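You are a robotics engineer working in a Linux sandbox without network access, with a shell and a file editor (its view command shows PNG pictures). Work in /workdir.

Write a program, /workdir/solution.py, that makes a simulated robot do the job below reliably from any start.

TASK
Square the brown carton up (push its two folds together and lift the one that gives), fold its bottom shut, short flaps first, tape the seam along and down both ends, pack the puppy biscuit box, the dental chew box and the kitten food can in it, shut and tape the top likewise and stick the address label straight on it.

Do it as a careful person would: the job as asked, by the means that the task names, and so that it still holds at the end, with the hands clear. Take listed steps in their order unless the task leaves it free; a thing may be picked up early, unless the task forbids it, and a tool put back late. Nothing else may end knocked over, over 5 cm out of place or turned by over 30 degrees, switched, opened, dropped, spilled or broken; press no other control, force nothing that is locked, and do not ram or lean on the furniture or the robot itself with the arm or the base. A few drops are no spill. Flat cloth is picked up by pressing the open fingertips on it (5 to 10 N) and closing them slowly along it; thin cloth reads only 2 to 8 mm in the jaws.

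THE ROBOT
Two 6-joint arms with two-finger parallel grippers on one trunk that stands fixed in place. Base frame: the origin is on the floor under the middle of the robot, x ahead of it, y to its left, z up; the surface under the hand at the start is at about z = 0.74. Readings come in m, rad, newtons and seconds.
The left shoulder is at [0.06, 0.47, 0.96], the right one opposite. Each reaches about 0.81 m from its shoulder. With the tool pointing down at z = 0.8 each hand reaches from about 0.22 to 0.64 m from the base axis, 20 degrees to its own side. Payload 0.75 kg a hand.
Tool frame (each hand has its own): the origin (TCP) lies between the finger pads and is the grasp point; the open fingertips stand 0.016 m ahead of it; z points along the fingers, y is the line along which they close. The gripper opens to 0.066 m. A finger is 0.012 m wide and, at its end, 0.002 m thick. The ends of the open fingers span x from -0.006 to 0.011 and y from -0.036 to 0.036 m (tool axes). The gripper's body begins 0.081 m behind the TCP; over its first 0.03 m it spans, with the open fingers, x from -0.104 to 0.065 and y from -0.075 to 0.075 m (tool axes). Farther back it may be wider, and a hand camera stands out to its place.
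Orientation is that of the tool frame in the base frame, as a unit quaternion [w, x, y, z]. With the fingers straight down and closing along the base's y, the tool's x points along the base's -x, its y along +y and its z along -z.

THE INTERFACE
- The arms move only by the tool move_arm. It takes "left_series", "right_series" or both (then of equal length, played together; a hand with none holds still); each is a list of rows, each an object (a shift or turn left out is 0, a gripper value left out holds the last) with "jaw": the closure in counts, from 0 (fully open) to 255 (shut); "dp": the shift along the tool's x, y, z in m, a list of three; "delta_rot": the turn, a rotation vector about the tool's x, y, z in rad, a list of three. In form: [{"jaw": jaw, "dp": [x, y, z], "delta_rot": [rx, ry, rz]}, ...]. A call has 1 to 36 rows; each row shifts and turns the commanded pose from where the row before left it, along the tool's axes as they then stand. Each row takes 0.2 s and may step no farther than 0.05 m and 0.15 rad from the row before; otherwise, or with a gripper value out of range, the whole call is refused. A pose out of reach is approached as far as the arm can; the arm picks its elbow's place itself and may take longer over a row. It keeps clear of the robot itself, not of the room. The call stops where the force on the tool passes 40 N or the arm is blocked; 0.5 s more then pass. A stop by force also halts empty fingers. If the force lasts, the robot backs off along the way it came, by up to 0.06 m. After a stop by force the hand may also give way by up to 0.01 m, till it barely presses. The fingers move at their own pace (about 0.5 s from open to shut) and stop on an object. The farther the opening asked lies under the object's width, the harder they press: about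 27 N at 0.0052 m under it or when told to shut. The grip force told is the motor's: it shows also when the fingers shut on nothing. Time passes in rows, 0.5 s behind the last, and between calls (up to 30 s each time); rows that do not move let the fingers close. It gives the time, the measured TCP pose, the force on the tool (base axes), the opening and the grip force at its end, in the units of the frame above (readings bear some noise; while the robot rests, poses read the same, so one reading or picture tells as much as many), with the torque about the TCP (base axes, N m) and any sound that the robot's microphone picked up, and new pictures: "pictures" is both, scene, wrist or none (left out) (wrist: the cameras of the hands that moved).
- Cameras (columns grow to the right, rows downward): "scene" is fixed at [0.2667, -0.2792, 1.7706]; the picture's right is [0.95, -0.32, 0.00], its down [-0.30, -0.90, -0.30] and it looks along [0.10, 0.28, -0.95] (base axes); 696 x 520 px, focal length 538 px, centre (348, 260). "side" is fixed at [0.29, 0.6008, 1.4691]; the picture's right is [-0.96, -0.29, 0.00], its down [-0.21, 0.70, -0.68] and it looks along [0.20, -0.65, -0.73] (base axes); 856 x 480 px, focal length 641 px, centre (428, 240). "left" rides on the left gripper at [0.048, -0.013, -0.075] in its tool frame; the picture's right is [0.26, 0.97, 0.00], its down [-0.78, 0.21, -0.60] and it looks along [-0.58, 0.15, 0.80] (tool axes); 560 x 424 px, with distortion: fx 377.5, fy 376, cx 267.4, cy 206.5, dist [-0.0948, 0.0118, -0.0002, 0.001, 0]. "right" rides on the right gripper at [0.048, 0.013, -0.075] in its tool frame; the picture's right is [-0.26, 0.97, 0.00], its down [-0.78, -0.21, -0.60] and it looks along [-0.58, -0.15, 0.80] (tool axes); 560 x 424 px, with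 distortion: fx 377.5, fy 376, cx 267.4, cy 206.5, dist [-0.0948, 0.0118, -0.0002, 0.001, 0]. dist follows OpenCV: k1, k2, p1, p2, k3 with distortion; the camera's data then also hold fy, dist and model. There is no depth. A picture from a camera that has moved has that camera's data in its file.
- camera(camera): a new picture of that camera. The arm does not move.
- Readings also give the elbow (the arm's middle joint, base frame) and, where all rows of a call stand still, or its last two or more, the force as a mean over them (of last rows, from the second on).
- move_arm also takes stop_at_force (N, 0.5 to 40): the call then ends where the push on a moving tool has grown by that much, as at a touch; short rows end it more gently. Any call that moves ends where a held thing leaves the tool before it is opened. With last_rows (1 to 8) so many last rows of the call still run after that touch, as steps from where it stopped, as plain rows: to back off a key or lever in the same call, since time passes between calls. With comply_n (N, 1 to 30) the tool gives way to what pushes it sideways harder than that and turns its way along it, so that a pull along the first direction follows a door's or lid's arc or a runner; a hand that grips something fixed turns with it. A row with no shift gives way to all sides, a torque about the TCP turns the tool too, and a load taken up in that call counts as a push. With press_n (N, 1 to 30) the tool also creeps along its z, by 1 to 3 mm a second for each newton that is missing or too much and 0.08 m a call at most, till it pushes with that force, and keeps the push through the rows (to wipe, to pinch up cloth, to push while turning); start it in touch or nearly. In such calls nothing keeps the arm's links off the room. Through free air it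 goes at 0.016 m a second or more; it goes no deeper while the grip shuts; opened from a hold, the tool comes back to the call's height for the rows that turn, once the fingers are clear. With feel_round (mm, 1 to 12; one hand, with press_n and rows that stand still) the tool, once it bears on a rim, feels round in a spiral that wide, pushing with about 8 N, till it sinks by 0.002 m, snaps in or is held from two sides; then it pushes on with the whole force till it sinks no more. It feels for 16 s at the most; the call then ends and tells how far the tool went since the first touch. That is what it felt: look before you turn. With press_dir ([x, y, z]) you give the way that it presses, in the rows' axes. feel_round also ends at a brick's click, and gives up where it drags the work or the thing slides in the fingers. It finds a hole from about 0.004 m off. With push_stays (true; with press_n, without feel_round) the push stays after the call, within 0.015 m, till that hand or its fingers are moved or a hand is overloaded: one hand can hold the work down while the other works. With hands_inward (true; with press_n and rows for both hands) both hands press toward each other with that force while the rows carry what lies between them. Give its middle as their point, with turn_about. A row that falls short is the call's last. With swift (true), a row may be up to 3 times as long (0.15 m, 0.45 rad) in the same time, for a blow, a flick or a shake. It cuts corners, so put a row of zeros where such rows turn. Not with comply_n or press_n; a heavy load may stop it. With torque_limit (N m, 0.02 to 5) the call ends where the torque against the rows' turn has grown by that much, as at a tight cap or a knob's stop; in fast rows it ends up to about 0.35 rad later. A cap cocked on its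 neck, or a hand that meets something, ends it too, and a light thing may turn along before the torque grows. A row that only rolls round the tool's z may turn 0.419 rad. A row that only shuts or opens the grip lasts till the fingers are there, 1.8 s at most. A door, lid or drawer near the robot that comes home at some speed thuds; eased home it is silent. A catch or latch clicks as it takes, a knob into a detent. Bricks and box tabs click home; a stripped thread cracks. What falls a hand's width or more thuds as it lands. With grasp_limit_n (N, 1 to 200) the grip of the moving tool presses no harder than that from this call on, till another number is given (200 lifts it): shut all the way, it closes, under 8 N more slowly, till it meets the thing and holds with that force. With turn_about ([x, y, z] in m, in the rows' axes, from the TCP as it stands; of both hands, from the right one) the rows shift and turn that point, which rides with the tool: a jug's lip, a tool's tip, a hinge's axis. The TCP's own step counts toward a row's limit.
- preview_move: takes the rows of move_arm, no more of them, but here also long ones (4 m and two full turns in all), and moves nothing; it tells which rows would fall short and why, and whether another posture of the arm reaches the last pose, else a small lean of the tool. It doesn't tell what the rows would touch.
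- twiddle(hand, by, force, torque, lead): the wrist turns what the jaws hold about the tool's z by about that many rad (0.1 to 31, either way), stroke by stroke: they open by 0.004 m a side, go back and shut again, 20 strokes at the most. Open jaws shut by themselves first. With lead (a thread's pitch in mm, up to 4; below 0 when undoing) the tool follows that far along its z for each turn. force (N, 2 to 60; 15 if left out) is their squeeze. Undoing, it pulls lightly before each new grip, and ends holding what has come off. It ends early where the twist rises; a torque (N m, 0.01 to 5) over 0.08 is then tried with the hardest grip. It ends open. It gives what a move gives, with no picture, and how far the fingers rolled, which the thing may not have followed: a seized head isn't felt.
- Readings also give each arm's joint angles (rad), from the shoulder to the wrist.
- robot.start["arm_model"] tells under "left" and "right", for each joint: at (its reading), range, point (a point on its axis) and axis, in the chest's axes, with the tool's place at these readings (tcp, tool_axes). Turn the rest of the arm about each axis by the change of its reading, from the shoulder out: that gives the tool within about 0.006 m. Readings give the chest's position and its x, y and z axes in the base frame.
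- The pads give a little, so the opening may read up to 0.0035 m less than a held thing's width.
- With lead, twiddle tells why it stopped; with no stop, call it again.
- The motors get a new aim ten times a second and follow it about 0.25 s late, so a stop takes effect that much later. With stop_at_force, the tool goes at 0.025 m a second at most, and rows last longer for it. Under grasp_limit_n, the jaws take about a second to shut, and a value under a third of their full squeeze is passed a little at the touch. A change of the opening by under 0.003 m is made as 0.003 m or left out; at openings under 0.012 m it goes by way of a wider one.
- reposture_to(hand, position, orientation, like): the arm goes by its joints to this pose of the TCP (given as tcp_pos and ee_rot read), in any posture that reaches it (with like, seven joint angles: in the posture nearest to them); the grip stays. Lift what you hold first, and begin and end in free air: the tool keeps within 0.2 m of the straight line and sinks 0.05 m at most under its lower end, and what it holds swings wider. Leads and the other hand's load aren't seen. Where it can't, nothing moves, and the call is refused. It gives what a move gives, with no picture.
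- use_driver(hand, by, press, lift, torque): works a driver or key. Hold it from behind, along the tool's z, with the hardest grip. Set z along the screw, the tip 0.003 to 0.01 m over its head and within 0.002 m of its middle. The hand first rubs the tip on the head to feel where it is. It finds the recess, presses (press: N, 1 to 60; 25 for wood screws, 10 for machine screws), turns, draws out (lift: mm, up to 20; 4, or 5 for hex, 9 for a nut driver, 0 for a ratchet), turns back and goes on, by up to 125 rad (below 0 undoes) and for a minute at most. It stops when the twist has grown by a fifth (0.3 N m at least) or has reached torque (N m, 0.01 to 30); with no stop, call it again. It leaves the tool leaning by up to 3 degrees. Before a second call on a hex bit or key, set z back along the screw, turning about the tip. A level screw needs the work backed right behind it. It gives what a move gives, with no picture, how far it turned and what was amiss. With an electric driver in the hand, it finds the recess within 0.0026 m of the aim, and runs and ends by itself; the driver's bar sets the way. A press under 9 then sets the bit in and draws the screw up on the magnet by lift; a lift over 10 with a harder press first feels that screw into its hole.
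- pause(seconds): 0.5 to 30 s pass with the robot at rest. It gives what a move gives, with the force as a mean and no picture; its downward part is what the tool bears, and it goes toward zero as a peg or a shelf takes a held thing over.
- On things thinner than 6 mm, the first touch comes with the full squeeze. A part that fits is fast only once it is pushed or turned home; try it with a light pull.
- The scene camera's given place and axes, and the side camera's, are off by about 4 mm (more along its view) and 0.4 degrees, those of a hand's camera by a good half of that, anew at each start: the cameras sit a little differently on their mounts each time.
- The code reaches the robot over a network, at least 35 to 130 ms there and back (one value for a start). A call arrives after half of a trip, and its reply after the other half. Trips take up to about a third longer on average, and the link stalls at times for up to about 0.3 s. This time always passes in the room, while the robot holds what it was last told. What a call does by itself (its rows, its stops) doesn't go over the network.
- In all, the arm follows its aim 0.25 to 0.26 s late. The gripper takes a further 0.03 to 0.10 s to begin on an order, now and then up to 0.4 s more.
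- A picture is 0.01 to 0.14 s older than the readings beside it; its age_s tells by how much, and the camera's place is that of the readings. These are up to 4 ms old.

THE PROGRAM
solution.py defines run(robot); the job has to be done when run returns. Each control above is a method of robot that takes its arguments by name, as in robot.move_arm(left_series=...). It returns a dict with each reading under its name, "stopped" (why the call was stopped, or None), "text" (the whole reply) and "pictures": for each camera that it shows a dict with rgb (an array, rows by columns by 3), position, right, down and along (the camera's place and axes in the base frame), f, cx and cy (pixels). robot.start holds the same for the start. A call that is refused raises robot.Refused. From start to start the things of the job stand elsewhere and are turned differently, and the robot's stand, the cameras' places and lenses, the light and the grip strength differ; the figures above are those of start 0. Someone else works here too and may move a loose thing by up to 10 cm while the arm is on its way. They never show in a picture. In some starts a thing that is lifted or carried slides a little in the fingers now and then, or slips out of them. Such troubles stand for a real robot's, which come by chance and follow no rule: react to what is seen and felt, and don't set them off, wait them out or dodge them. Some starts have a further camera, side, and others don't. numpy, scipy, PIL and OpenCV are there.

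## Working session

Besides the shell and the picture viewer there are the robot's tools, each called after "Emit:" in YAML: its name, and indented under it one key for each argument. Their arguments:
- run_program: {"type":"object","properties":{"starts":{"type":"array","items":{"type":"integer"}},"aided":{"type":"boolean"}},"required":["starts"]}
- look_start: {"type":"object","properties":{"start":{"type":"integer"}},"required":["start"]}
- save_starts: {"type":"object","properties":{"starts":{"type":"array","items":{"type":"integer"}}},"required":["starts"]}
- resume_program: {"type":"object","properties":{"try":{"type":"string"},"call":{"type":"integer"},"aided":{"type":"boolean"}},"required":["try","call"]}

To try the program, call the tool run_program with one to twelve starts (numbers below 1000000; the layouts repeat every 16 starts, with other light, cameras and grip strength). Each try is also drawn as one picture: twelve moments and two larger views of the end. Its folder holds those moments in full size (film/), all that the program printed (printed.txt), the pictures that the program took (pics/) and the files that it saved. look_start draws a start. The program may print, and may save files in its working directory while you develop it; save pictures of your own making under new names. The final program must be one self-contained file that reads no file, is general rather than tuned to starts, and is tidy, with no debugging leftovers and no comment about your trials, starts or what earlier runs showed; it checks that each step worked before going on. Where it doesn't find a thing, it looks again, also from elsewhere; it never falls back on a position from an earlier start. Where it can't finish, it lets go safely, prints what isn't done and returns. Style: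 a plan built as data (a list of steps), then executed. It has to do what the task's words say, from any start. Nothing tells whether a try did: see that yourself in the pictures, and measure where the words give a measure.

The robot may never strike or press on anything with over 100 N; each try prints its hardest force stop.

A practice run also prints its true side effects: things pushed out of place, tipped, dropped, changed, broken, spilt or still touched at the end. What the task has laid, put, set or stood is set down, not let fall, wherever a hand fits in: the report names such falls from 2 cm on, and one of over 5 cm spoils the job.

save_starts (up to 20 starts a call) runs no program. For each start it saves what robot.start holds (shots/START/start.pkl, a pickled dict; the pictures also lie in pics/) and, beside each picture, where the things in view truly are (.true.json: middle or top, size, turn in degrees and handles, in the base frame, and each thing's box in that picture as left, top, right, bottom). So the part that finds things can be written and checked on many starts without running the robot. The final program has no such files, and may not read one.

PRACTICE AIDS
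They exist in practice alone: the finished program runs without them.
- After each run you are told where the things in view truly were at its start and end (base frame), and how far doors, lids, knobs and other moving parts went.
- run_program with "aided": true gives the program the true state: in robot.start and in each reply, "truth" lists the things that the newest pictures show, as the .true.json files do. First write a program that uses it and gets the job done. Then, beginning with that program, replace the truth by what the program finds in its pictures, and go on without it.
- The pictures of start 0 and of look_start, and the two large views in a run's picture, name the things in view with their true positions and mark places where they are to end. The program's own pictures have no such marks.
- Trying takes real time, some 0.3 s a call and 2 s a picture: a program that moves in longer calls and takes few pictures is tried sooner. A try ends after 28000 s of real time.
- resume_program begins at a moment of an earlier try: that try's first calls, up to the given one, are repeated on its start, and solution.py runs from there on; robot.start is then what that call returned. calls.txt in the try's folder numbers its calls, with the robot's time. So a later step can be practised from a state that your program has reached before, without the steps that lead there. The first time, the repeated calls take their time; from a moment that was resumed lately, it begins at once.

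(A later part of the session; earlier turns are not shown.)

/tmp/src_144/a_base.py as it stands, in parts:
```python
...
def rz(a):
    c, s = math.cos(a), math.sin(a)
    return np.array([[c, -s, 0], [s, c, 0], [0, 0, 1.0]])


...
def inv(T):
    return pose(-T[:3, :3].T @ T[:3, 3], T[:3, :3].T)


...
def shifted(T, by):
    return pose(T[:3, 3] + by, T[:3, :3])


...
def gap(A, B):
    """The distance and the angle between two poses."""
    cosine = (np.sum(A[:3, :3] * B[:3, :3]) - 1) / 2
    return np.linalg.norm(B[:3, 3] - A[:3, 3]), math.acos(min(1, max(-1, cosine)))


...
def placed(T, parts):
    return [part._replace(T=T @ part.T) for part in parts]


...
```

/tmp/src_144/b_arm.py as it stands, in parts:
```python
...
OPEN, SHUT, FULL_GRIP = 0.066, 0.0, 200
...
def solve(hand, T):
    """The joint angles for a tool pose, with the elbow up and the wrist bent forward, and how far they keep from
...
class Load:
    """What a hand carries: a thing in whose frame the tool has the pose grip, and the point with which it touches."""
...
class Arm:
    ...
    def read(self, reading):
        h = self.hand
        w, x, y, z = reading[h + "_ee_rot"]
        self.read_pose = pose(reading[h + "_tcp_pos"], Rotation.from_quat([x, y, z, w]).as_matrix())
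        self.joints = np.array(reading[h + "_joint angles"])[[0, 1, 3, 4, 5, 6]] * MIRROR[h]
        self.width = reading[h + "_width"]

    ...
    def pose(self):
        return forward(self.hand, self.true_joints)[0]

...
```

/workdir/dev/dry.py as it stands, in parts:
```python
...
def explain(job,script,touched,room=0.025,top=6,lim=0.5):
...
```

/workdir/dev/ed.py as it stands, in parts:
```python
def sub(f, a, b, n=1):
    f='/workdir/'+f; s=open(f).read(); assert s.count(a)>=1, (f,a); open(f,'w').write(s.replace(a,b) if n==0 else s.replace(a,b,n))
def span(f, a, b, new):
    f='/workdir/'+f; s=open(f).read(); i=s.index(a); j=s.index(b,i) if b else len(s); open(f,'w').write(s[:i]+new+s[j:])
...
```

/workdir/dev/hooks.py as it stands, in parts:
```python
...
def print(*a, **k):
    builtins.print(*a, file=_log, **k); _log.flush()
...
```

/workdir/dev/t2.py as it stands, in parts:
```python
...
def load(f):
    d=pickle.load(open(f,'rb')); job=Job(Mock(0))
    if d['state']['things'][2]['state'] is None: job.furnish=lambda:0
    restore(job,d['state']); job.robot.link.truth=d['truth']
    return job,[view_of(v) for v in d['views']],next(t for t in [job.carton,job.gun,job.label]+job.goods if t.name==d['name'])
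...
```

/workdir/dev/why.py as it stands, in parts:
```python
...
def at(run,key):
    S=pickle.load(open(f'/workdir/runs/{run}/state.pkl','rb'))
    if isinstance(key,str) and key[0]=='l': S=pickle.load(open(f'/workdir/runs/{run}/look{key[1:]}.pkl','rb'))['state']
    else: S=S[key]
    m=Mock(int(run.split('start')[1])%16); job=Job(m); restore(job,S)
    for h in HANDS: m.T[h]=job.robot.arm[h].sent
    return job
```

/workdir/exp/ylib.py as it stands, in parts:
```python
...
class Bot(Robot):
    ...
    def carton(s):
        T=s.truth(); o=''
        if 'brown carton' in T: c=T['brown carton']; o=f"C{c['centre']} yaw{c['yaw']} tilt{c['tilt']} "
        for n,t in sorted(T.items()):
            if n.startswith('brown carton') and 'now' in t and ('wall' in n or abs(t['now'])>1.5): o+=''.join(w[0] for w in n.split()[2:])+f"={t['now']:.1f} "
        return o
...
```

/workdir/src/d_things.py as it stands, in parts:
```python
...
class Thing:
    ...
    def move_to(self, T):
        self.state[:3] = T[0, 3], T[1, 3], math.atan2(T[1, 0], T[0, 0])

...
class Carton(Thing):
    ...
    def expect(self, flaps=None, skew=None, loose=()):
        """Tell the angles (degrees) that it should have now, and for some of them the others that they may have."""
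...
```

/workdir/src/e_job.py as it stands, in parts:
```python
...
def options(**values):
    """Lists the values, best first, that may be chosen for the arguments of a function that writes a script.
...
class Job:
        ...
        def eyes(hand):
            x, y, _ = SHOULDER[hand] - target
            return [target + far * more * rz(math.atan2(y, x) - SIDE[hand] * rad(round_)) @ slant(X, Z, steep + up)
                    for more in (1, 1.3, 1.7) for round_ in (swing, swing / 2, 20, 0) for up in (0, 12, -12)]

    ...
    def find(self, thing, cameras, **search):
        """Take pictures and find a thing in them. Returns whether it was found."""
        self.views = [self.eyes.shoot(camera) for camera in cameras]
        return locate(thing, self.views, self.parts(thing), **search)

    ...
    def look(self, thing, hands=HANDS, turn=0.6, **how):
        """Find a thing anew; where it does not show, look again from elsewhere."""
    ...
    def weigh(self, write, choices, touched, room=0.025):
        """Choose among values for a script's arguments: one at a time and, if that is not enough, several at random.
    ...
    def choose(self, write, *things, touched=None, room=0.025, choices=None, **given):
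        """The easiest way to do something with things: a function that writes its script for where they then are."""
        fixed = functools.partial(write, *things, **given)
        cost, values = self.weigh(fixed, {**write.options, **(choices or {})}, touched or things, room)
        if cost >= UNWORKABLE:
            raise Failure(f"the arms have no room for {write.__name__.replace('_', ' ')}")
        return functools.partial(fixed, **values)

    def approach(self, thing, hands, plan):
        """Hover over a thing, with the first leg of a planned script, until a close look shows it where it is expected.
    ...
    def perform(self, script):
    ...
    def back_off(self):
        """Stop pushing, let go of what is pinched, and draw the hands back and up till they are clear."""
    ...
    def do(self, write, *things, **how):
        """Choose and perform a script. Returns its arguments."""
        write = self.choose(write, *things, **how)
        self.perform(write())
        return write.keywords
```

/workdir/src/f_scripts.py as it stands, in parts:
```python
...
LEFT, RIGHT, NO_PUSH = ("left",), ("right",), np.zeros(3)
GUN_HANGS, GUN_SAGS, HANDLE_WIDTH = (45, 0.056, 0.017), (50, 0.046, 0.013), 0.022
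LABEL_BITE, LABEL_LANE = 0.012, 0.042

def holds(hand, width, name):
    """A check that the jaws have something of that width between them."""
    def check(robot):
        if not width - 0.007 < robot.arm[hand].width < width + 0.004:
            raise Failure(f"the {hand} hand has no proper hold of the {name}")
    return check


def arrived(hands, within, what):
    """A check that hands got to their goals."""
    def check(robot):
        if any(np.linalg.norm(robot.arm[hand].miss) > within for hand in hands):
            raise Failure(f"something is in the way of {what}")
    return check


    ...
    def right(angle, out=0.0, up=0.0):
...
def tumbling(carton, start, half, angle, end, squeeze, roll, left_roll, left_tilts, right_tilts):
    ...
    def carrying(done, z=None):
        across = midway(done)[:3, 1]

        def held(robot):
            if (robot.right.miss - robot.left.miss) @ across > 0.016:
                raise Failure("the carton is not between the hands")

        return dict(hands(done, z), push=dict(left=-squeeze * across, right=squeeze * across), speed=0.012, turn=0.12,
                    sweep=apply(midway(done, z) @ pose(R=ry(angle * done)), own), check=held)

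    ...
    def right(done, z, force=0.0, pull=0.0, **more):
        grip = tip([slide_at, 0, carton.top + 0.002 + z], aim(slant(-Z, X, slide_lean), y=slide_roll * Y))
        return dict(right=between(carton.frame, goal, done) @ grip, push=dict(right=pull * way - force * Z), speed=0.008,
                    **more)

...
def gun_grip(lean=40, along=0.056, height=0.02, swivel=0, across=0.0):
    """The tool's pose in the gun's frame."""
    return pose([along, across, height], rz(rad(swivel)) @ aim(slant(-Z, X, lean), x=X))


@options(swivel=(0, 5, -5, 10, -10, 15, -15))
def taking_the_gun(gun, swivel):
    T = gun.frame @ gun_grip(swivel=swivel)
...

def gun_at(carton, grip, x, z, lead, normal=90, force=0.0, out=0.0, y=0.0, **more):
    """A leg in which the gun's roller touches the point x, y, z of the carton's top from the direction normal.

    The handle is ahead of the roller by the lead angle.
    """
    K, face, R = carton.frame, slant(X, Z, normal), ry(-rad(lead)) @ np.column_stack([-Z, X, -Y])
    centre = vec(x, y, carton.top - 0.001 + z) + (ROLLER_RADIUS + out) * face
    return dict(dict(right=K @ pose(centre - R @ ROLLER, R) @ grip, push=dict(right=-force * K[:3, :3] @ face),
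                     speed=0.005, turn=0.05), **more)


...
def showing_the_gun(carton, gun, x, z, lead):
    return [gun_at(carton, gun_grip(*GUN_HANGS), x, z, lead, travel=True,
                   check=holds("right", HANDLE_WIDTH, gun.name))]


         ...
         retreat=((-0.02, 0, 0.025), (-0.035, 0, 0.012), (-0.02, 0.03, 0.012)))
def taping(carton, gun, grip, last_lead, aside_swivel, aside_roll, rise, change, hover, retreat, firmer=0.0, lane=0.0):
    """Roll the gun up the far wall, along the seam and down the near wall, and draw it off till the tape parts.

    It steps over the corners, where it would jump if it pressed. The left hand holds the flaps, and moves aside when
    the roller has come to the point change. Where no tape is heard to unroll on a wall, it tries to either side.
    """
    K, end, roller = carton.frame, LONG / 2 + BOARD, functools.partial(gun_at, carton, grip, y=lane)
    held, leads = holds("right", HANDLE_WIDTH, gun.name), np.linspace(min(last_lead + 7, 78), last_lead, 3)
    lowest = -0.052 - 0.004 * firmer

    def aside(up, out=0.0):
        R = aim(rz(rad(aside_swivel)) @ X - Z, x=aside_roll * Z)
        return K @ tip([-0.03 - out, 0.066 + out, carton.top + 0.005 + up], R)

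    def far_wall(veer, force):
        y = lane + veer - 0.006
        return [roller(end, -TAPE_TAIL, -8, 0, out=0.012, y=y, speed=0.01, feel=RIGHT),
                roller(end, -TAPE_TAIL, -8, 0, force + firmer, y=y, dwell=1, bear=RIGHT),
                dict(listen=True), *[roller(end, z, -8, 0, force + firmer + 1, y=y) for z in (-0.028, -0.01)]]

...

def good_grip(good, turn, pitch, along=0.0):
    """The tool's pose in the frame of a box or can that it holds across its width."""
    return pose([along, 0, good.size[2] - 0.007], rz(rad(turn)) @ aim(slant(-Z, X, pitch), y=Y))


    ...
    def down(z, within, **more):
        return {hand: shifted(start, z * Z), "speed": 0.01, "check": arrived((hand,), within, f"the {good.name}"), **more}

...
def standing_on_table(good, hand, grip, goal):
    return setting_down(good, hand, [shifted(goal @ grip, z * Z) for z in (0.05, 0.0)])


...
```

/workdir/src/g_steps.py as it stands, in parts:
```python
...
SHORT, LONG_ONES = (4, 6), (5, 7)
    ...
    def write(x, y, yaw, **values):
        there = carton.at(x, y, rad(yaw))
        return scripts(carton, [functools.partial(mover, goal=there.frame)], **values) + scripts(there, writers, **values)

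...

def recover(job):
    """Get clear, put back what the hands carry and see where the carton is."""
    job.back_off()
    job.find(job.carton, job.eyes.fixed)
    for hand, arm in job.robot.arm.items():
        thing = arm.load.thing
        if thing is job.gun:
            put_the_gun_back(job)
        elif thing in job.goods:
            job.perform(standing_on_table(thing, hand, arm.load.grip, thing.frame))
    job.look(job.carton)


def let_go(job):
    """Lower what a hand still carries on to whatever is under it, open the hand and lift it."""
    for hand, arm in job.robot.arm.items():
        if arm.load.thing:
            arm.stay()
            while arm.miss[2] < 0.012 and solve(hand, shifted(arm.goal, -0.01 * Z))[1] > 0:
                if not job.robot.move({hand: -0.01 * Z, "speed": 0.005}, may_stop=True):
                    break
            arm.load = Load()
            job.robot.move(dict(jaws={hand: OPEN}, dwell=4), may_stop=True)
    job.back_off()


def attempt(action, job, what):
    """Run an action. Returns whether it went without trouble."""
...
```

```bash
cd /workdir; grep -n "class Load" -A 95 src/b_arm.py; cat dev/ed.py
```

```text
108:class Load:
109-    """What a hand carries: a thing in whose frame the tool has the pose grip, and the point with which it touches."""
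110-
111-    def __init__(self, thing=None, grip=np.eye(4), share=1.0, touch=None):
112-        self.thing, self.grip = thing, grip
113-        self.parts = placed(inv(grip), thing.own) if thing else []
114-        self.skin = skin(self.parts, 0.02) if thing else np.zeros((0, 3))
115-        self.mass, self.centre = (share * thing.mass, apply(inv(grip), thing.centre)) if thing else (0.0, 0 * Z)
116-        self.touch = TIP * Z if touch is None else apply(inv(grip), touch)
117-
118-
119-class Arm:
120-    """One soft arm. It leads each wanted pose by the sag and the friction of its joints, and by the wanted push."""
121-
122-    def __init__(self, hand, reading):
123-        self.hand, self.opening, self.load, self.anchored = hand, OPEN, Load(), False
124-        self.zero, self.flex, self.play, self.way = np.zeros((4, 6))
125-        self.read(reading)
126-        self.sent = self.read_pose
127-        self.stay()
128-
129-    def read(self, reading):
130-        h = self.hand
131-        w, x, y, z = reading[h + "_ee_rot"]
132-        self.read_pose = pose(reading[h + "_tcp_pos"], Rotation.from_quat([x, y, z, w]).as_matrix())
133-        self.joints = np.array(reading[h + "_joint angles"])[[0, 1, 3, 4, 5, 6]] * MIRROR[h]
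134-        self.width = reading[h + "_width"]
135-
136-    def weight_lag(self, q):
137-        T, points, torque = levers(self.hand, q)
138-        lag = sum(sag * torque(point, Z) for sag, point in zip(SAG, points))
139-        return lag + torque(apply(T, self.load.centre), 9.81 * self.load.mass * Z) / STIFFNESS
140-
141-    def error(self, lag):
142-        """How far the joints truly stand from their readings."""
143-        return self.zero - self.flex * lag - self.play * np.tanh(lag / 0.0005)
144-
145-    @property
146-    def true_joints(self):
147-        return self.joints + self.error(self.weight_lag(self.joints))
148-
149-    @property
150-    def pose(self):
151-        return forward(self.hand, self.true_joints)[0]
152-
153-    @property
154-    def miss(self):
155-        """How far the point that touches stands from its goal."""
156-        return apply(self.pose, self.load.touch) - apply(self.goal, self.load.touch)
157-
158-    def stay(self):
159-        """Want the pose that the arm has now."""
160-        self.q, self.goal, self.push, self.offset = self.true_joints, self.pose, np.zeros(3), np.zeros(3)
161-
162-    def feel(self, steering=0.7):
163-        """From now on allow for where the surface truly is along the push, and steer against the miss across it."""
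164-        way = self.push / max(np.linalg.norm(self.push), 1e-9)
165-        steered = self.offset - steering * self.miss
166-        self.offset = np.clip(steered + way * (way @ (self.miss - steered)), -0.015, 0.015)
167-
168-    def skin(self, q):
169-        return np.vstack([*arm_skin(self.hand, q, self.opening), apply(forward(self.hand, q)[0], self.load.skin)])
170-
171-    def parts(self, q):
172-        return arm_parts(self.hand, q, self.opening) + placed(forward(self.hand, q)[0], self.load.parts)
173-
174-    def lead(self, q, way, push):
175-        """The pose to command so that the joints come to q and the hand pushes as wanted."""
176-        lag = self.weight_lag(q)
177-        friction = way * (FRICTION + FRICTION_PER_LOAD * np.abs(lag))
178-        return forward(self.hand, q - self.error(lag) + lag + friction + give(self.hand, q, self.load, push))[0]
179-
180-    def follow(self, stations):
181-        """The commanded poses and openings along a list of (pose, push, opening), and the state that they end in."""
182-        commands, q, way = [], self.q, self.way
183-        for T, push, opening in stations:
184-            last, wanted = q, shifted(T, self.offset)
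185-            if max(gap(forward(self.hand, q)[0], wanted)) > 1e-6:
186-                q = posture(self.hand, wanted)
187-            if np.abs(q - last).max() > 1.5:
188-                raise Failure(f"the {self.hand} wrist would have to swing round")
189-            way = np.clip(way + (q - last) / 0.002, -1, 1)
190-            commands.append((self.lead(q, way, push), opening))
191-        return commands, (T, q, way, push)
192-
193-
194-def route(arm, goal, obstacles, margin=0.03):
195-    """Joint angles at the corners of a way to the goal posture that keeps clear of the obstacles."""
196-    solid, random = Solid(obstacles), np.random.default_rng(0)
197-    ends = np.minimum(solid.distances(arm.skin(arm.q)), solid.distances(arm.skin(goal)))
198-    needed = np.minimum(margin, ends - 0.002 - 0.15 * np.abs(ends))
199-
200-    def stretch(q):
201-        """How far the wrist is ahead of the shoulder, and how far the forearm leans."""
202-        return vec(UPPER * math.sin(q[1] + UPPER_BEND) + FORE * math.sin(q[1] + q[2]), q[1] + q[2])
203-
def sub(f, a, b, n=1):
    f='/workdir/'+f; s=open(f).read(); assert s.count(a)>=1, (f,a); open(f,'w').write(s.replace(a,b) if n==0 else s.replace(a,b,n))
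def span(f, a, b, new):
    f='/workdir/'+f; s=open(f).read(); i=s.index(a); j=s.index(b,i) if b else len(s); open(f,'w').write(s[:i]+new+s[j:])
A,B,C,D,E,F,G=['src/'+n+'.py' for n in 'a_base b_arm c_eyes d_things e_job f_scripts g_steps'.split()]; H='dev/hooks.py'
```

```bash
cd /workdir; grep -n "g\[46[0-9]\]\|\.\[46[0-9]\]\|grip\[" runs/144_start305/log.txt | cut -c1-200; cat dev/why.py; cat /tmp/d.sh
```

```text
95:  grip[146] [52,2,21] 50.8 sw0.6 q0.60 err handle[5,6,-3] centre[3,6,-4]
329:  grip[459] [53,5,23] 50.4 sw0.5 q0.61 err handle[3,8,-3] centre[0,8,-5]
331:   g[461] goal[123,30,265] m[0,1,-5] true[105,25,89] off[0,0,0] p0 F[0,-1,-4] w22 lm[-2,-2,-1] 
332:   g[462] goal[123,30,265] m[0,1,-5] true[104,27,89] off[0,0,0] p0 F[-1,-1,-3] w22 lm[0,4,0] 
335:   g[466] goal[146,2,-45] m[35,16,52] true[136,-1,-97] off[0,0,0] p0 F[8,1,24] w24 lm[0,4,-1] rip, thud
336:   g[467] goal[134,2,-45] m[-27,9,9] true[137,-5,-96] off[-14,-6,-15] p6 F[5,1,4] w24 lm[0,4,-1] 
337:   g[468] goal[134,2,-10] m[-27,4,-10] true[137,-10,-79] off[-16,-2,-15] p7 F[4,2,-7] w24 lm[0,4,-1] 
338:   g[469] goal[146,-12,-45] m[-6,6,1] true[137,-24,-96] off[-16,-2,-15] p0 F[2,1,8] w22 lm[0,4,-1] 
"""helpers: job = at(run, call) restores a snapshot into a mock job"""
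import sys,os; argv=sys.argv; sys.argv=['x']; __name__='why'
exec(open('/workdir/dev/dry.py').read())
_h=open('/workdir/dev/hooks.py').read(); exec(_h[_h.index('def restore'):_h.index('KEEP, FIRST')])
def at(run,key):
    S=pickle.load(open(f'/workdir/runs/{run}/state.pkl','rb'))
    if isinstance(key,str) and key[0]=='l': S=pickle.load(open(f'/workdir/runs/{run}/look{key[1:]}.pkl','rb'))['state']
    else: S=S[key]
    m=Mock(int(run.split('start')[1])%16); job=Job(m); restore(job,S)
    for h in HANDS: m.T[h]=job.robot.arm[h].sent
    return job
#!/bin/bash
# d.sh "layouts a" "layouts b" [-v]
cd /workdir; (python3 dev/dry.py $1 $3 > /tmp/a.txt 2>&1 &  python3 dev/dry.py $2 $3 > /tmp/b.txt 2>&1; wait); cat /tmp/a.txt /tmp/b.txt | grep -v '^ *$' | sed -E 's/scripts=[0-9]\.[0-9](\([0-9]+s\))?\[[^]]*\]//g; s/the carton up +t=[0-9]+//' | cut -c1-${W:-250}
```

```bash
cd /workdir; cat > /tmp/e1.py <<'EOF'
import sys; sys.path.insert(0,'dev')
from ed import *
sub(F,'''GUN_HANGS, GUN_SAGS, HANDLE_WIDTH = (45, 0.056, 0.017), (50, 0.046, 0.013), 0.022
''','''GUN_HANGS, GUN_SAGS, GUN_DANGLES = (45, 0.056, 0.017), (50, 0.046, 0.013), (80, -0.04, 0.029)
HANDLE_WIDTH = 0.022
''')
span(F,'''@options(swivel=(0, 5, -5, 10, -10, 15, -15))
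def taking_the_gun''','''def gun_at(''','''def grasping_the_gun(T):
    return [dict(right=shifted(T, 0.13 * Z), travel=True, jaws=dict(right=OPEN)),
            dict(right=shifted(T, 0.04 * Z), jaws=dict(right=0.046), speed=0.015, feel=RIGHT),
            dict(right=T, speed=0.01, check=arrived(RIGHT, 0.012, "the gun's handle")),
            dict(jaws=dict(right=SHUT), dwell=5, check=holds_the_gun)]


@options(swivel=(0, 5, -5, 10, -10, 15, -15))
def taking_the_gun(gun, swivel):
    T = gun.frame @ gun_grip(swivel=swivel)
    return [*grasping_the_gun(T),
            dict(right=shifted(T, 0.01 * Z), load=dict(right=Load(gun, gun_grip(), 0.45)), speed=0.005),
            dict(right=shifted(T, 0.04 * Z), load=dict(right=Load(gun, gun_grip())), speed=0.005, dwell=3),
            dict(right=shifted(T, 0.1 * Z), load=dict(right=Load(gun, gun_grip(*GUN_HANGS))), speed=0.012,
                 check=holds_the_gun)]


@options(swivel=(0, 5, -5, 10, -10, 15, -15))
def laying_the_gun_down(gun, place, along, swivel):
    T = place @ gun_grip(along=along, swivel=swivel)
    return [dict(right=shifted(T, 0.11 * Z), travel=True),
            dict(right=shifted(T, 0.05 * Z), speed=0.012),
            dict(right=shifted(T, 0.012 * Z), load=dict(right=Load(gun, gun_grip(), 0.45)), speed=0.005),
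            dict(right=T, load=dict(right=Load()), speed=0.005, dwell=1),
            dict(jaws=dict(right=0.046), dwell=3, may_stop=True),
            dict(right=shifted(T, 0.06 * Z)), dict(right=shifted(T, 0.13 * Z), jaws=dict(right=OPEN), dwell=2)]


@options(lean=(40, 20, 0, -20), swivel=(0, 10, -10))
def retrieving_the_gun(gun, lean, swivel):
    """Lift the gun by the end of its handle, so that it dangles in the same way whichever side of it was up."""
    T = gun.frame @ gun_grip(lean, -0.025, swivel=swivel) @ pose(R=rz(math.pi * gun.flipped))
    return [*grasping_the_gun(T), dict(right=shifted(T, 0.3 * Z), speed=0.012),
            dict(load=dict(right=Load(gun, gun_grip(*GUN_DANGLES))), dwell=3, check=holds_the_gun)]


@options(nearer=(0, 0.03, 0.06, 0.09), swivel=(0, 5, -5, 10, -10, 15, -15))
def letting_the_gun_down(gun, place, nearer, swivel):
    """Stand the gun, which may dangle, on its tip and draw its handle back and down."""
    place = place @ pose(-nearer * X)
    way = [shifted(place @ gun_grip(lean, 0.02 + ahead, swivel=swivel), up * Z)
           for ahead, up, lean in ((0.07, 0.31, 55), (0.07, 0.25, 55), (0, 0.19, 48))]
    first, *rest = laying_the_gun_down(gun, place, 0.02, swivel)
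    return [dict(right=way[0], travel=True),
            dict(right=[*way[1:], first["right"]], load=dict(right=Load(gun, gun_grip(*GUN_HANGS))), speed=0.012), *rest]


''')
sub(F,'''def arrived(hands''','''holds_the_gun = holds("right", HANDLE_WIDTH, "tape gun")


def arrived(hands''')
sub(F,'''    return [gun_at(carton, gun_grip(*GUN_HANGS), x, z, lead, travel=True,
                   check=holds("right", HANDLE_WIDTH, gun.name))]''','''    return [gun_at(carton, gun_grip(*GUN_HANGS), x, z, lead, travel=True, check=holds_the_gun)]''')
sub(F,'''    held, leads = holds("right", HANDLE_WIDTH, gun.name), np.linspace(min(last_lead + 7, 78), last_lead, 3)
    lowest = -0.052 - 0.004 * firmer
''','''    leads, lowest = np.linspace(min(last_lead + 7, 78), last_lead, 3), -0.052 - 0.004 * firmer
''')
s=open(F).read(); i=s.index('def taping('); j=s.index('def good_grip')
s=s[:i]+s[i:j].replace('check=held','check=holds_the_gun')+s[j:]; open(F,'w').write(s)
sub(F,'''out=0.012, y=y, speed=0.01, feel=RIGHT),
''','''out=0.012, y=y, speed=0.01, feel=RIGHT,
                       check=arrived(RIGHT, 0.03, "the tape gun")),
''')
span(G,'def recover(job):','def let_go','''def let_the_gun_down(job):
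    gun = job.gun
    nearer = job.do(letting_the_gun_down, gun, place=job.gun_place)["nearer"]
    gun.flipped = False
    gun.move_to(job.gun_place @ pose(-nearer * X))
    job.look(gun, RIGHT, far=0.45)


def retrieve_the_gun(job):
    """Find the gun after a fall, and lay it at its place again unless it lies well enough."""
    gun = job.gun
    if gun.doubts:
        job.look(gun, RIGHT, turn=4, far=0.45)
    far, turned = gap(gun.frame, job.gun_place)
    if gun.flipped or far > 0.15 or turned > 0.6:
        job.perform(job.approach(gun, RIGHT, lambda: job.choose(retrieving_the_gun, gun))()[1:])
        let_the_gun_down(job)


def recover(job):
    """Get clear, put back what the hands carry and see where the carton is."""
    if job.robot.right.load.thing is job.gun:
        job.robot.right.load = Load(job.gun, gun_grip(*GUN_DANGLES))
    job.back_off()
    job.find(job.carton, job.eyes.fixed)
    for hand, arm in job.robot.arm.items():
        thing = arm.load.thing
        if thing is job.gun:
            let_the_gun_down(job)
        elif thing in job.goods:
            job.perform(standing_on_table(thing, hand, arm.load.grip, thing.frame))
    retrieve_the_gun(job)
    job.look(job.carton)


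''')
EOF
python3 /tmp/e1.py; grep -n "rigin\|def travel" -A 28 src/b_arm.py | sed -n 1,60p; grep -h "goal\[14[0-9],-*[0-9]*,-45\]" runs/14[234]_*/log.txt | grep " p0 " | sed -E 's/.* m\[([-0-9,]*)\].*/\1/' | python3 -c "
import sys,numpy as np
a=np.array([[int(v) for v in l.split(',')] for l in sys.stdin]); print(np.sort(np.linalg.norm(a,axis=1)).round())"
```

```text
346:    def travel(self, obstacles, goals, jaws=None):
347-        """Take hands through free air to their goals, round the obstacles and each other."""
348-        ends, rows = {hand: posture(hand, T) for hand, T in goals.items()}, {}
349-        order = sorted(ends, key=lambda hand: -self.apart({hand: ends[hand]}))
350-        for hand in order:
351-            arm, other = self.arm[hand], self.arm[OTHER[hand]]
352-            arm.offset, arm.opening = np.zeros(3), (jaws or {}).get(hand, arm.opening)
353-            beside = other.parts(ends[other.hand] if other.hand in rows else other.q)
354-            rows[hand] = paced(hand, route(arm, ends[hand], obstacles + beside), 0.5 if arm.load.parts else 1)
355-        together = all(self.apart({hand: way[min(k, len(way) - 1)] for hand, way in rows.items()}) > 0.04
356-                       for k in range(max(map(len, rows.values()))))
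357-        for hands in [order] if together else [[hand] for hand in order]:
358-            self.move(dict({hand: [forward(hand, q)[0] for q in rows[hand]] for hand in hands}, speed=1, turn=1))
359-        for hand in order:
360-            arm = self.arm[hand]
361-            if (not arm.anchored or np.linalg.norm(arm.miss) > 0.015) and not self.arm[OTHER[hand]].push.any():
362-                self.anchor(hand)
363-
364-    def apart(self, joints):
365-        """The room between the arms, with some of them at other joint angles."""
366-        left, right = (joints.get(hand, self.arm[hand].q) for hand in HANDS)
367-        return Solid(self.right.parts(right)).distances(self.left.skin(left)).min()
[ 1.  1.  1.  2.  2.  2.  3.  3.  4.  4.  5.  5.  6.  7.  9. 65.]
```

```bash
cd /workdir; cat > /tmp/e2.py <<'EOF'
import sys; sys.path.insert(0,'dev')
from ed import *
sub(B,'''    """What a hand carries: a thing in whose frame the tool has the pose grip, and the point with which it touches."""

    def __init__(self, thing=None, grip=np.eye(4), share=1.0, touch=None):
        self.thing, self.grip = thing, grip
        self.parts = placed(inv(grip), thing.own) if thing else []
''','''    """What a hand carries: a thing in whose frame the tool has the pose grip, and the point with which it touches.

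    Room is also kept for it at the other grips that it may have slipped to.
    """

    def __init__(self, thing=None, grip=np.eye(4), share=1.0, touch=None, slips=()):
        self.thing, self.grip = thing, grip
        self.parts = [part for T in (grip, *slips) for part in placed(inv(T), thing.own)] if thing else []
''')
sub(F,'''GUN_HANGS, GUN_SAGS, GUN_DANGLES = (45, 0.056, 0.017), (50, 0.046, 0.013), (80, -0.04, 0.029)
HANDLE_WIDTH = 0.022
''','''GUN_HANGS, GUN_SAGS, HANDLE_WIDTH = (45, 0.056, 0.017), (50, 0.046, 0.013), 0.022
''')
sub(F,'''def grasping_the_gun(T):''','''def dangling(gun):
    """The gun as a load that may be held by the end of its handle and have swung down."""
    return Load(gun, gun_grip(*GUN_SAGS), slips=[gun_grip(lean, -0.04, 0.029) for lean in (50, 80, 110)])


def grasping_the_gun(T):''')
sub(F,'''load=dict(right=Load(gun, gun_grip(*GUN_DANGLES))), dwell=3''','''load=dict(right=dangling(gun)), dwell=3''')
sub(G,'''Load(job.gun, gun_grip(*GUN_DANGLES))''','''dangling(job.gun)''')
EOF
python3 /tmp/e2.py; cat > /tmp/t1.py <<'EOF'
exec(open('/workdir/dev/why.py').read())
import glob,time
for run in sorted(glob.glob('/workdir/runs/144_*')):
    run=os.path.basename(run)
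    job=at(run,12); job.gun.flipped=False
    job.robot.right.load=dangling(job.gun)
    t=time.time()
    c,v=job.weigh(functools.partial(letting_the_gun_down,job.gun,place=job.gun_place),letting_the_gun_down.options,(job.gun,))
    print(run,round(c,1),v,np.round(job.gun.state,2),round(time.time()-t,1))
EOF
python3 /tmp/t1.py 2>&1 | grep -v "^ *$" | tail -30; cat build.py
```

```text
144_start304 0.4 {'nearer': 0.03, 'swivel': 15} [ 0.38 -0.55  0.16] 0.2
144_start305 0.3 {'nearer': 0.03, 'swivel': 15} [ 0.39 -0.54  0.13] 0.2
144_start306 1024.1 {'nearer': 0, 'swivel': 15} [ 0.31 -0.57  0.2 ] 0.5
144_start307 1433.5 {'nearer': 0.03, 'swivel': 15} [ 0.35 -0.56  0.02] 0.4
144_start308 0.2 {'nearer': 0.03, 'swivel': 15} [ 0.39 -0.44  0.46] 0.2
144_start310 0.1 {'nearer': 0.03, 'swivel': 10} [ 0.33 -0.59  0.33] 0.3
144_start312 0.2 {'nearer': 0.09, 'swivel': 10} [ 0.44 -0.52  0.18] 0.1
144_start313 0.2 {'nearer': 0, 'swivel': 15} [ 0.35 -0.55  0.05] 0.2
144_start314 1360.9 {'nearer': 0, 'swivel': 15} [ 0.35 -0.55  0.07] 0.4
144_start315 0.1 {'nearer': 0.06, 'swivel': 5} [ 0.41 -0.54  0.16] 0.1
144_start318 0.8 {'nearer': 0, 'swivel': 15} [ 0.35 -0.54  0.1 ] 0.3
144_start319 0.5 {'nearer': 0.03, 'swivel': 15} [ 0.36 -0.52  0.12] 0.2
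#!/usr/bin/env python3
"""build.py [final] [last=k] [from=run:step] [keep] [extra.py]"""
import sys,glob,pickle,zlib,base64
A=sys.argv[1:]; s=''.join(open(f).read() for f in sorted(glob.glob('/workdir/src/*.py')))
if 'final' not in A:
    s+=open('/workdir/dev/hooks.py').read()
    for a in A:
        if a.startswith('last='): s+=f'LAST = {a[5:]}\n'
        if a in ('keep','split','snap'): s+=a.upper()+' = True\n'
        if a.startswith('from='):
            r,k=a[5:].split(':'); S=pickle.load(open(f'/workdir/runs/{r}/state.pkl','rb'))[k if k[0]=='c' else int(k)]; k=100 if k[0]=='c' else k
            s+=f'FIRST, STATE0 = {k}, {base64.b64encode(zlib.compress(pickle.dumps(S)))!r}\n'; print('resume',r,'call',S['n'])
        if a.startswith('at='): s+=f'FIRST = {a[3:]}\n'
        if a.startswith('split='): s+=f'SPLITS = ({a[6:]},)\n'
        if a.endswith('.py'): s+=open(a).read()
compile(s,'solution.py','exec'); open('/workdir/solution.py','w').write(s)
```

```bash
cd /workdir; grep -n "def explain" -A 30 dev/dry.py | head -50; cat > /tmp/t1.py <<'EOF'
exec(open('/workdir/dev/why.py').read())
for run in ('144_start306','144_start307','144_start314'):
    job=at(run,12); job.gun.flipped=False
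    job.robot.right.load=dangling(job.gun)
    print(run, np.round(job.gun_place[:3,3],3))
    s=letting_the_gun_down(job.gun,job.gun_place,0,15)
    for leg in s:
        for T in (leg.get('right') if isinstance(leg.get('right'),list) else [leg['right']] if 'right' in leg else []):
            q,sl=solve('right',T); print('  ',np.round(T[:3,3],3),np.round(q,2),round(sl,2))
EOF
python3 /tmp/t1.py 2>&1 | grep -v "^ *$" | tail -40; sed -n 1,60p src/b_arm.py
```

```text
38:def explain(job,script,touched,room=0.025,top=6,lim=0.5):
39-    "labelled worst margins of a script"
40-    named=[('furn',p) for p in job.furniture]+[(t.name[:7],p) for t in job.things if t not in touched and all(t is not a.load.thing for a in job.robot.arm.values()) for p in t.parts+t.bounds]
41-    solid=Solid([p for _,p in named]); arms=job.robot.arm; L={}
42-    def note(i,what,m,raw): 
43-        if m<L.get((i,what),(9,))[0]: L[(i,what)]=(m,raw)
44-    def near(P): d=solid.distances(P); return named[d.argmin()][0],d.min()
45-    stations={h:[(a.goal,a.push,a.opening)] for h,a in arms.items()}; joints={h:a.q for h,a in arms.items()}; loads={h:a.load for h,a in arms.items()}
46-    for i,leg in enumerate(script):
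47-        loads.update(leg.get('load',{})); P={**(P if i else {h:a.push for h,a in arms.items()}),**leg.get('push',{})}
48-        if 'sweep' in leg:
49-            n,d=near(leg['sweep']); note(i,'sweep-'+n,(d+0.003)/room,d); rest=np.percentile(np.append(leg['sweep'][leg['sweep'][:,2]<TABLE+0.01,0],1),15)-job.edge; note(i,'edge',(rest+0.01)/0.03,rest)
50-        hands=[h for h in HANDS if h in leg]; stations={h:w[-1:] for h,w in stations.items()}; coarse=99 if 'travel' in leg else 1
51-        lay_out(stations,**{**motion(leg),'push':None,'dwell':0,'speed':0.05*coarse,'turn':0.3*coarse})
52-        for k in range(1,len(stations['left']) if hands else 0):
53-            for h in hands:
54-                T,_,o=stations[h][k]; last=joints[h]; joints[h],slack=solve(h,T); q=joints[h]; tips,body=arm_skin(h,q,o)
55-                m=np.concatenate([q-LIMITS[:,0],LIMITS[:,1]-q]); note(i,h[0]+('-reach' if slack<m.min()-1e-6 else f'-q{m.argmin()%6}'),slack/0.25,slack)
56-                note(i,h[0]+'-jump',(1.6*coarse-np.abs(q-last).max())/0.8,0)
57-                n,d=near(np.vstack([tips,apply(T,loads[h].skin)])); note(i,h[0]+'-tips-'+n,(d+0.008)/room,d)
58-                n,d=near(body); note(i,h[0]+'-body-'+n,(d+0.003)/room,d); d=body[:,2].min()-TABLE; note(i,h[0]+'-table',(d+0.003)/room,d)
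59-            right=arm_parts('right',joints['right'],stations['right'][k][2])+placed(stations['right'][k][0],loads['right'].parts)
60-            d=Solid(right).distances(np.vstack(arm_skin('left',joints['left'],stations['left'][k][2]))).min(); note(i,'arms',(d+0.005)/0.025,d); d=room_between({h:joints[h]+give(h,joints[h],loads[h],P[h]) for h in HANDS},{h:stations[h][k][2] for h in HANDS}); note(i,'led',(d-0.006)/0.022,d)
61-    G={}
62-    for (i,w),(m,raw) in L.items():
63-        if m<lim: G.setdefault(w,[]).append((m,raw,i))
64-    return '; '.join(f"{w} {min(v)[1]:.3f}@{min(v)[2]}({min(x[2] for x in v)}-{max(x[2] for x in v)})" for w,v in sorted(G.items(),key=lambda kv:min(kv[1]))[:top])+f' /{len(script)}'
65-VERB='-v' in sys.argv; LIM=float(os.environ.get('LIM',3))
66-if __name__=='__main__':
67-  for n in [int(a) for a in sys.argv[1:] if a[0]!='-'] or range(16):
68-    m,job=setup(n); print('==',n,'gun',job.gun.state); t0=time.time()
144_start306 [ 0.319 -0.57   0.74 ]
   [ 0.407 -0.55   1.07 ] [-0.66 -0.31  2.15  1.01  1.07  1.58] 0.95
   [ 0.407 -0.55   1.01 ] [-0.66 -0.23  2.29  1.14  0.97  1.35] 0.81
   [ 0.339 -0.566  0.95 ] [-0.84 -0.25  2.48  1.04  0.99  1.18] 0.62
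   [ 0.339 -0.566  0.87 ] [-0.76 -0.05  2.54  1.12  0.74  1.  ] 0.56
   [ 0.339 -0.566  0.81 ] [-0.76  0.2   2.57  1.43  0.66  0.6 ] 0.53
   [ 0.339 -0.566  0.772] [-0.76  0.37  2.56  1.64  0.66  0.33] 0.54
   [ 0.339 -0.566  0.76 ] [-0.76  0.42  2.55  1.7   0.66  0.26] 0.55
   [ 0.339 -0.566  0.82 ] [-0.76  0.15  2.57  1.37  0.67  0.67] 0.53
   [ 0.339 -0.566  0.89 ] [-0.76 -0.12  2.52  1.03  0.79  1.12] 0.58
144_start307 [ 0.368 -0.561  0.74 ]
   [ 0.458 -0.557  1.07 ] [-0.51 -0.24  2.08  0.98  0.79  1.8 ] 0.71
   [ 0.458 -0.557  1.01 ] [-0.51 -0.16  2.22  1.19  0.69  1.52] 0.61
   [ 0.388 -0.56   0.95 ] [-0.62 -0.23  2.45  1.16  0.7   1.37] 0.62
   [ 0.388 -0.56   0.87 ] [-0.56 -0.01  2.49  1.3   0.53  1.16] 0.45
   [ 0.388 -0.56   0.81 ] [-0.56  0.22  2.52  1.76  0.51  0.64] 0.43
   [ 0.388 -0.56   0.772] [-0.56  0.38  2.51  2.    0.56  0.36] 0.48
   [ 0.388 -0.56   0.76 ] [-0.56  0.43  2.5   2.06  0.58  0.28] 0.5
   [ 0.388 -0.56   0.82 ] [-0.56  0.18  2.52  1.68  0.51  0.72] 0.43
   [ 0.388 -0.56   0.89 ] [-0.56 -0.07  2.47  1.16  0.55  1.32] 0.47
144_start314 [ 0.346 -0.555  0.74 ]
   [ 0.435 -0.546  1.07 ] [-0.54 -0.29  2.13  1.    0.88  1.73] 0.8
   [ 0.435 -0.546  1.01 ] [-0.54 -0.21  2.27  1.18  0.77  1.46] 0.69
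   [ 0.365 -0.553  0.95 ] [-0.69 -0.28  2.49  1.12  0.8   1.31] 0.61
   [ 0.365 -0.553  0.87 ] [-0.61 -0.05  2.54  1.26  0.59  1.1 ] 0.51
   [ 0.365 -0.553  0.81 ] [-0.61  0.2   2.58  1.68  0.56  0.6 ] 0.48
   [ 0.365 -0.553  0.772] [-0.61  0.37  2.57  1.92  0.6   0.31] 0.52
   [ 0.365 -0.553  0.76 ] [-0.61  0.42  2.56  1.99  0.62  0.23] 0.54
   [ 0.365 -0.553  0.82 ] [-0.61  0.15  2.57  1.61  0.56  0.68] 0.48
   [ 0.365 -0.553  0.89 ] [-0.61 -0.12  2.52  1.13  0.63  1.25] 0.55


# ---------------------------------------------------------------- the arms

HANDS = ("left", "right")
SIDE = {"left": 1, "right": -1}
OTHER = {"left": "right", "right": "left"}
SHOULDER = {hand: vec(0.06, 0.47 * side, 0.96) for hand, side in SIDE.items()}
MIRROR = {"left": vec(-1, 1, 1, -1, 1, -1), "right": np.ones(6)}
UPPER, UPPER_BEND, FORE, HAND, TIP = 0.3059, 0.1974, 0.3, 0.1998, 0.016
LIMITS = np.array([[-3.05, 3.05], [-1.81, 1.22], [0.26, 3.1], [-3.05, 3.05], [0.08, 2.19], [-3.05, 3.05]])
OPEN, SHUT, FULL_GRIP = 0.066, 0.0, 200
STIFFNESS = vec(80, 225, 165, 65, 85, 28)
FRICTION = vec(4.2, 4.0, 4.0, 2.0, 1.8, 4.8) / 1000
FRICTION_PER_LOAD = vec(0, 0.48, 0.4, 0, 0, 0)
SAG = np.array([[0, 11, 0, 0, 0, 0], [0, 24, 19, 0, 0, 0], [0, 19, 9, 35, 24, 0]]) / 1000
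STAND = [block((-0.4, 0.175), (-0.62, 0.62), (0.7, 0.835))] + [drum(0.06, 0.47 * side, 0.075, (0.8, 1.0))
                                                                for side in SIDE.values()]
GRIPPER = {hand: [block((-0.035, 0.022), (-0.075, 0.075), (-0.098, -0.073)),
                  block((0.02, 0.063), (-0.013 * side - 0.014, -0.013 * side + 0.014), (-0.09, -0.068)),
                  block((-0.105, -0.04), (-0.027, 0.027), (-0.14, -0.097)),
                  block((-0.035, 0.032), (-0.032, 0.032), (-0.215, -0.098))] for hand, side in SIDE.items()}
GRIPPER_SKIN = {hand: skin(parts, 0.017) for hand, parts in GRIPPER.items()}
LINK = [block((-0.035, 0.035), (-0.035, 0.035), (0, FORE))]
LINK_SKIN = skin(LINK, 0.04)
FINGER_SKIN = np.array([(x * min(0.003 + 0.32 * back, 0.023), y * min(0.002 + 0.37 * back, 0.025), TIP - back)
                        for back in np.arange(0, 0.09, 0.008) for x in (-1, 1) for y in (0, 1)])


def tip(point, R):
    """The tool pose with axes R whose fingertips are at the point."""
    return pose(np.asarray(point, float) - TIP * R[:, 2], R)


def fingers(opening):
    one = FINGER_SKIN + opening / 2 * Y
    return np.vstack([one, one * vec(1, -1, 1)])


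def forward(hand, q):
    """Tool pose, elbow and wrist for six joint angles (counted as on the right arm)."""
    elbow = SHOULDER[hand] + UPPER * (rz(q[0]) @ ry(q[1] + UPPER_BEND))[:, 2]
    R = rz(q[0]) @ ry(q[1] + q[2])
    wrist = elbow + FORE * R[:, 2]
    R = R @ rz(q[3]) @ ry(q[4]) @ rz(q[5])
    return pose(wrist + HAND * R[:, 2], R), elbow, wrist


def solve(hand, T):
    """The joint angles for a tool pose, with the elbow up and the wrist bent forward, and how far they keep from
    their nearest limit: below 0 where the pose is out of reach."""
    w = T[:3, 3] - HAND * T[:3, 2] - SHOULDER[hand]
    far = math.hypot(*w)
    d = min(max(far, 0.05), UPPER + FORE - 0.0001)
    q0 = math.atan2(w[1], w[0])
    lean = math.atan2(math.hypot(w[0], w[1]), w[2]) - math.acos((UPPER ** 2 + d * d - FORE ** 2) / (2 * UPPER * d))
    q1 = lean - UPPER_BEND
    q2 = math.acos((d * d - UPPER ** 2 - FORE ** 2) / (2 * UPPER * FORE)) + UPPER_BEND
    M = (rz(q0) @ ry(q1 + q2)).T @ T[:3, :3]
    q = vec(q0, q1, q2, math.atan2(M[1, 2], M[0, 2]), math.acos(min(1, max(-1, M[2, 2]))),
```

```bash
cd /workdir; cat > /tmp/e3.py <<'EOF'
import sys; sys.path.insert(0,'dev')
from ed import *
sub(F,'''for ahead, up, lean in ((0.07, 0.31, 55), (0.07, 0.25, 55), (0, 0.19, 48))]''','''for ahead, up, lean in ((0.04, 0.33, 15), (0.07, 0.31, 55), (0.07, 0.25, 55), (0, 0.19, 48))]''')
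EOF
python3 /tmp/e3.py; cat > /tmp/t1.py <<'EOF'
exec(open('/workdir/dev/why.py').read())
import glob,time
for run in sorted(glob.glob('/workdir/runs/144_*')):
    run=os.path.basename(run)
    job=at(run,12); job.gun.flipped=False
    job.robot.right.load=dangling(job.gun)
    w=functools.partial(letting_the_gun_down,job.gun,place=job.gun_place)
    c,v=job.weigh(w,letting_the_gun_down.options,(job.gun,))
    print(run,round(c,1),v,np.round(job.gun.state,2),explain(job,w(**v),(job.gun,)))
EOF
python3 /tmp/t1.py 2>&1 | grep -v "^ *$" | tail -30
```

```text
144_start304 0.0 {'nearer': 0, 'swivel': 0} [ 0.38 -0.55  0.16]  /8
144_start305 0.0 {'nearer': 0, 'swivel': 0} [ 0.39 -0.54  0.13]  /8
144_start306 3.3 {'nearer': 0, 'swivel': 15} [ 0.31 -0.57  0.2 ] r-body-furn 0.002@6(2-6) /8
144_start307 0.2 {'nearer': 0.03, 'swivel': 0} [ 0.35 -0.56  0.02] r-tips-furn 0.004@0(0-0) /8
144_start308 0.1 {'nearer': 0, 'swivel': 10} [ 0.39 -0.44  0.46]  /8
144_start310 0.1 {'nearer': 0, 'swivel': 5} [ 0.33 -0.59  0.33]  /8
144_start312 0.1 {'nearer': 0.09, 'swivel': 0} [ 0.44 -0.52  0.18]  /8
144_start313 0.0 {'nearer': 0, 'swivel': 0} [ 0.35 -0.55  0.05]  /8
144_start314 0.1 {'nearer': 0, 'swivel': 0} [ 0.35 -0.55  0.07]  /8
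144_start315 0.0 {'nearer': 0.03, 'swivel': 0} [ 0.41 -0.54  0.16]  /8
144_start318 0.0 {'nearer': 0, 'swivel': 0} [ 0.35 -0.54  0.1 ]  /8
144_start319 0.1 {'nearer': 0, 'swivel': 10} [ 0.36 -0.52  0.12]  /8
```

```bash
cd /workdir; cat > dev/x1.py <<'EOF'
def experiment(job):
    job.carton.expect(loose=[(k, (52, 90)) for k in LONG_ONES])
    for _ in range(3):
        if attempt(recover, job, 'recover'): break
EOF
./build.py from=144_start305:c466 at=12 last=12 dev/x1.py
```

```text
resume 144_start305 call 466
```

Emit:
resume_program:
  try: "144_start305"
  call: 466
  aided: true

```text
start 305: the program ran to its end; ended at 1126 s after 132 calls; force stops 0; side effects: wj gun does not stay where it was left; picture: runs/145_start305/film.png
truly, at the start (base frame, m): brown carton middle [0.46, -0.113, 0.742], turned -90.0 degrees; puppy biscuit box middle [0.481, 0.086, 0.759], turned 70.0 degrees; brown carton inside top [0.415, -0.113, 0.828], turned -90.0 degrees; dental chew box middle [0.313, 0.223, 0.756], turned 93.0 degrees; kitten food can middle [0.317, 0.087, 0.759], turned 77.0 degrees; address label middle [0.575, 0.148, 0.815], turned -90.0 degrees; orange ball middle [0.327, 0.301, 0.762], turned -90.0 degrees; blue ball middle [0.389, 0.301, 0.762], turned -90.0 degrees; thumb nut middle [0.47, 0.271, 0.747], turned -90.0 degrees; ball stand middle [0.358, 0.333, 0.744], turned -90.0 degrees; green ball middle [0.327, 0.363, 0.762], turned -90.0 degrees; brown carton left bottom flap middle [0.37, -0.077, 0.749], turned to 0.0 degrees (shut 90.0, open 0.0); yellow ball middle [0.389, 0.363, 0.762], turned -90.0 degrees; brown carton front bottom flap middle [0.366, -0.113, 0.742], turned to 0.0 degrees (shut 90.0,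 open 0.0); pompom teaser middle [0.56, 0.267, 0.778], turned -90.0 degrees; brown carton back bottom flap middle [0.366, -0.282, 0.752], turned to 0.0 degrees (shut 90.0, open 0.0)
truly, at the end (base frame, m): brown carton middle [0.358, -0.213, 0.792], turned 156.0 degrees; puppy biscuit box middle [0.38, -0.175, 0.766], turned 156.0 degrees; address label middle [0.575, 0.148, 0.815], turned -90.0 degrees; brown carton front top flap middle [0.372, -0.181, 0.869], turned to 53.0 degrees (shut 90.0, open 0.0); brown carton back top flap middle [0.412, -0.084, 0.869], turned to 52.9 degrees (shut 90.0, open 0.0); brown carton right top flap middle [0.32, -0.1, 0.841], turned to 88.2 degrees (shut 90.0, open 0.0); brown carton right wall middle [0.281, -0.083, 0.792], turned to 89.0 degrees (shut 90.0, open 0.0); brown carton back wall middle [0.426, -0.053, 0.792], turned to 91.0 degrees (shut 90.0, open 0.0); brown carton left top flap middle [0.464, -0.165, 0.841], turned to 88.2 degrees (shut 90.0, open 0.0); brown carton right bottom flap middle [0.32, -0.1, 0.745], turned to 89.7 degrees (shut 90.0, open 0.0); brown carton left bottom flap middle [0.464, -0.165, 0.745], turned to 89.7 degrees (shut 90.0, open 0.0); orange ball middle [0.327, 0.301, 0.762], turned -90.0 degrees; blue ball middle [0.389, 0.301, 0.762], turned -90.0 degrees; label feeder middle [0.601, 0.148, 0.777], turned -90.0 degrees; thumb nut middle [0.47, 0.271, 0.747], turned -90.0 degrees; ball stand middle [0.358, 0.333, 0.744], turned -90.0 degrees
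truly, parts that move: brown carton left bottom flap turns from 90 (shut) to 0 (open) degrees: 0 at the start, 0 to 138.2 on the way, 89.7 at the end; brown carton front bottom flap turns from 90 (shut) to 0 (open) degrees: 0 at the start, -0.4 to 90.3 on the way, 90 at the end; brown carton back bottom flap turns from 90 (shut) to 0 (open) degrees: 0 at the start, 0 to 90.3 on the way, 90 at the end; brown carton right bottom flap turns from 90 (shut) to 0 (open) degrees: -0 at the start, -0 to 136.9 on the way, 89.7 at the end; brown carton right wall turns from 90 (shut) to 0 (open) degrees: 2 at the start, 2 to 132.7 on the way, 89 at the end; brown carton back wall turns from 90 (shut) to 0 (open) degrees: 178 at the start, 47.3 to 178 on the way, 91 at the end; brown carton right top flap turns from 90 (shut) to 0 (open) degrees: -0 at the start, -0 to 127.8 on the way, 88.2 at the end; brown carton left wall turns from 90 (shut) to 0 (open) degrees: 2 at the start, 2 to 132.7 on the way, 89 at the end
```

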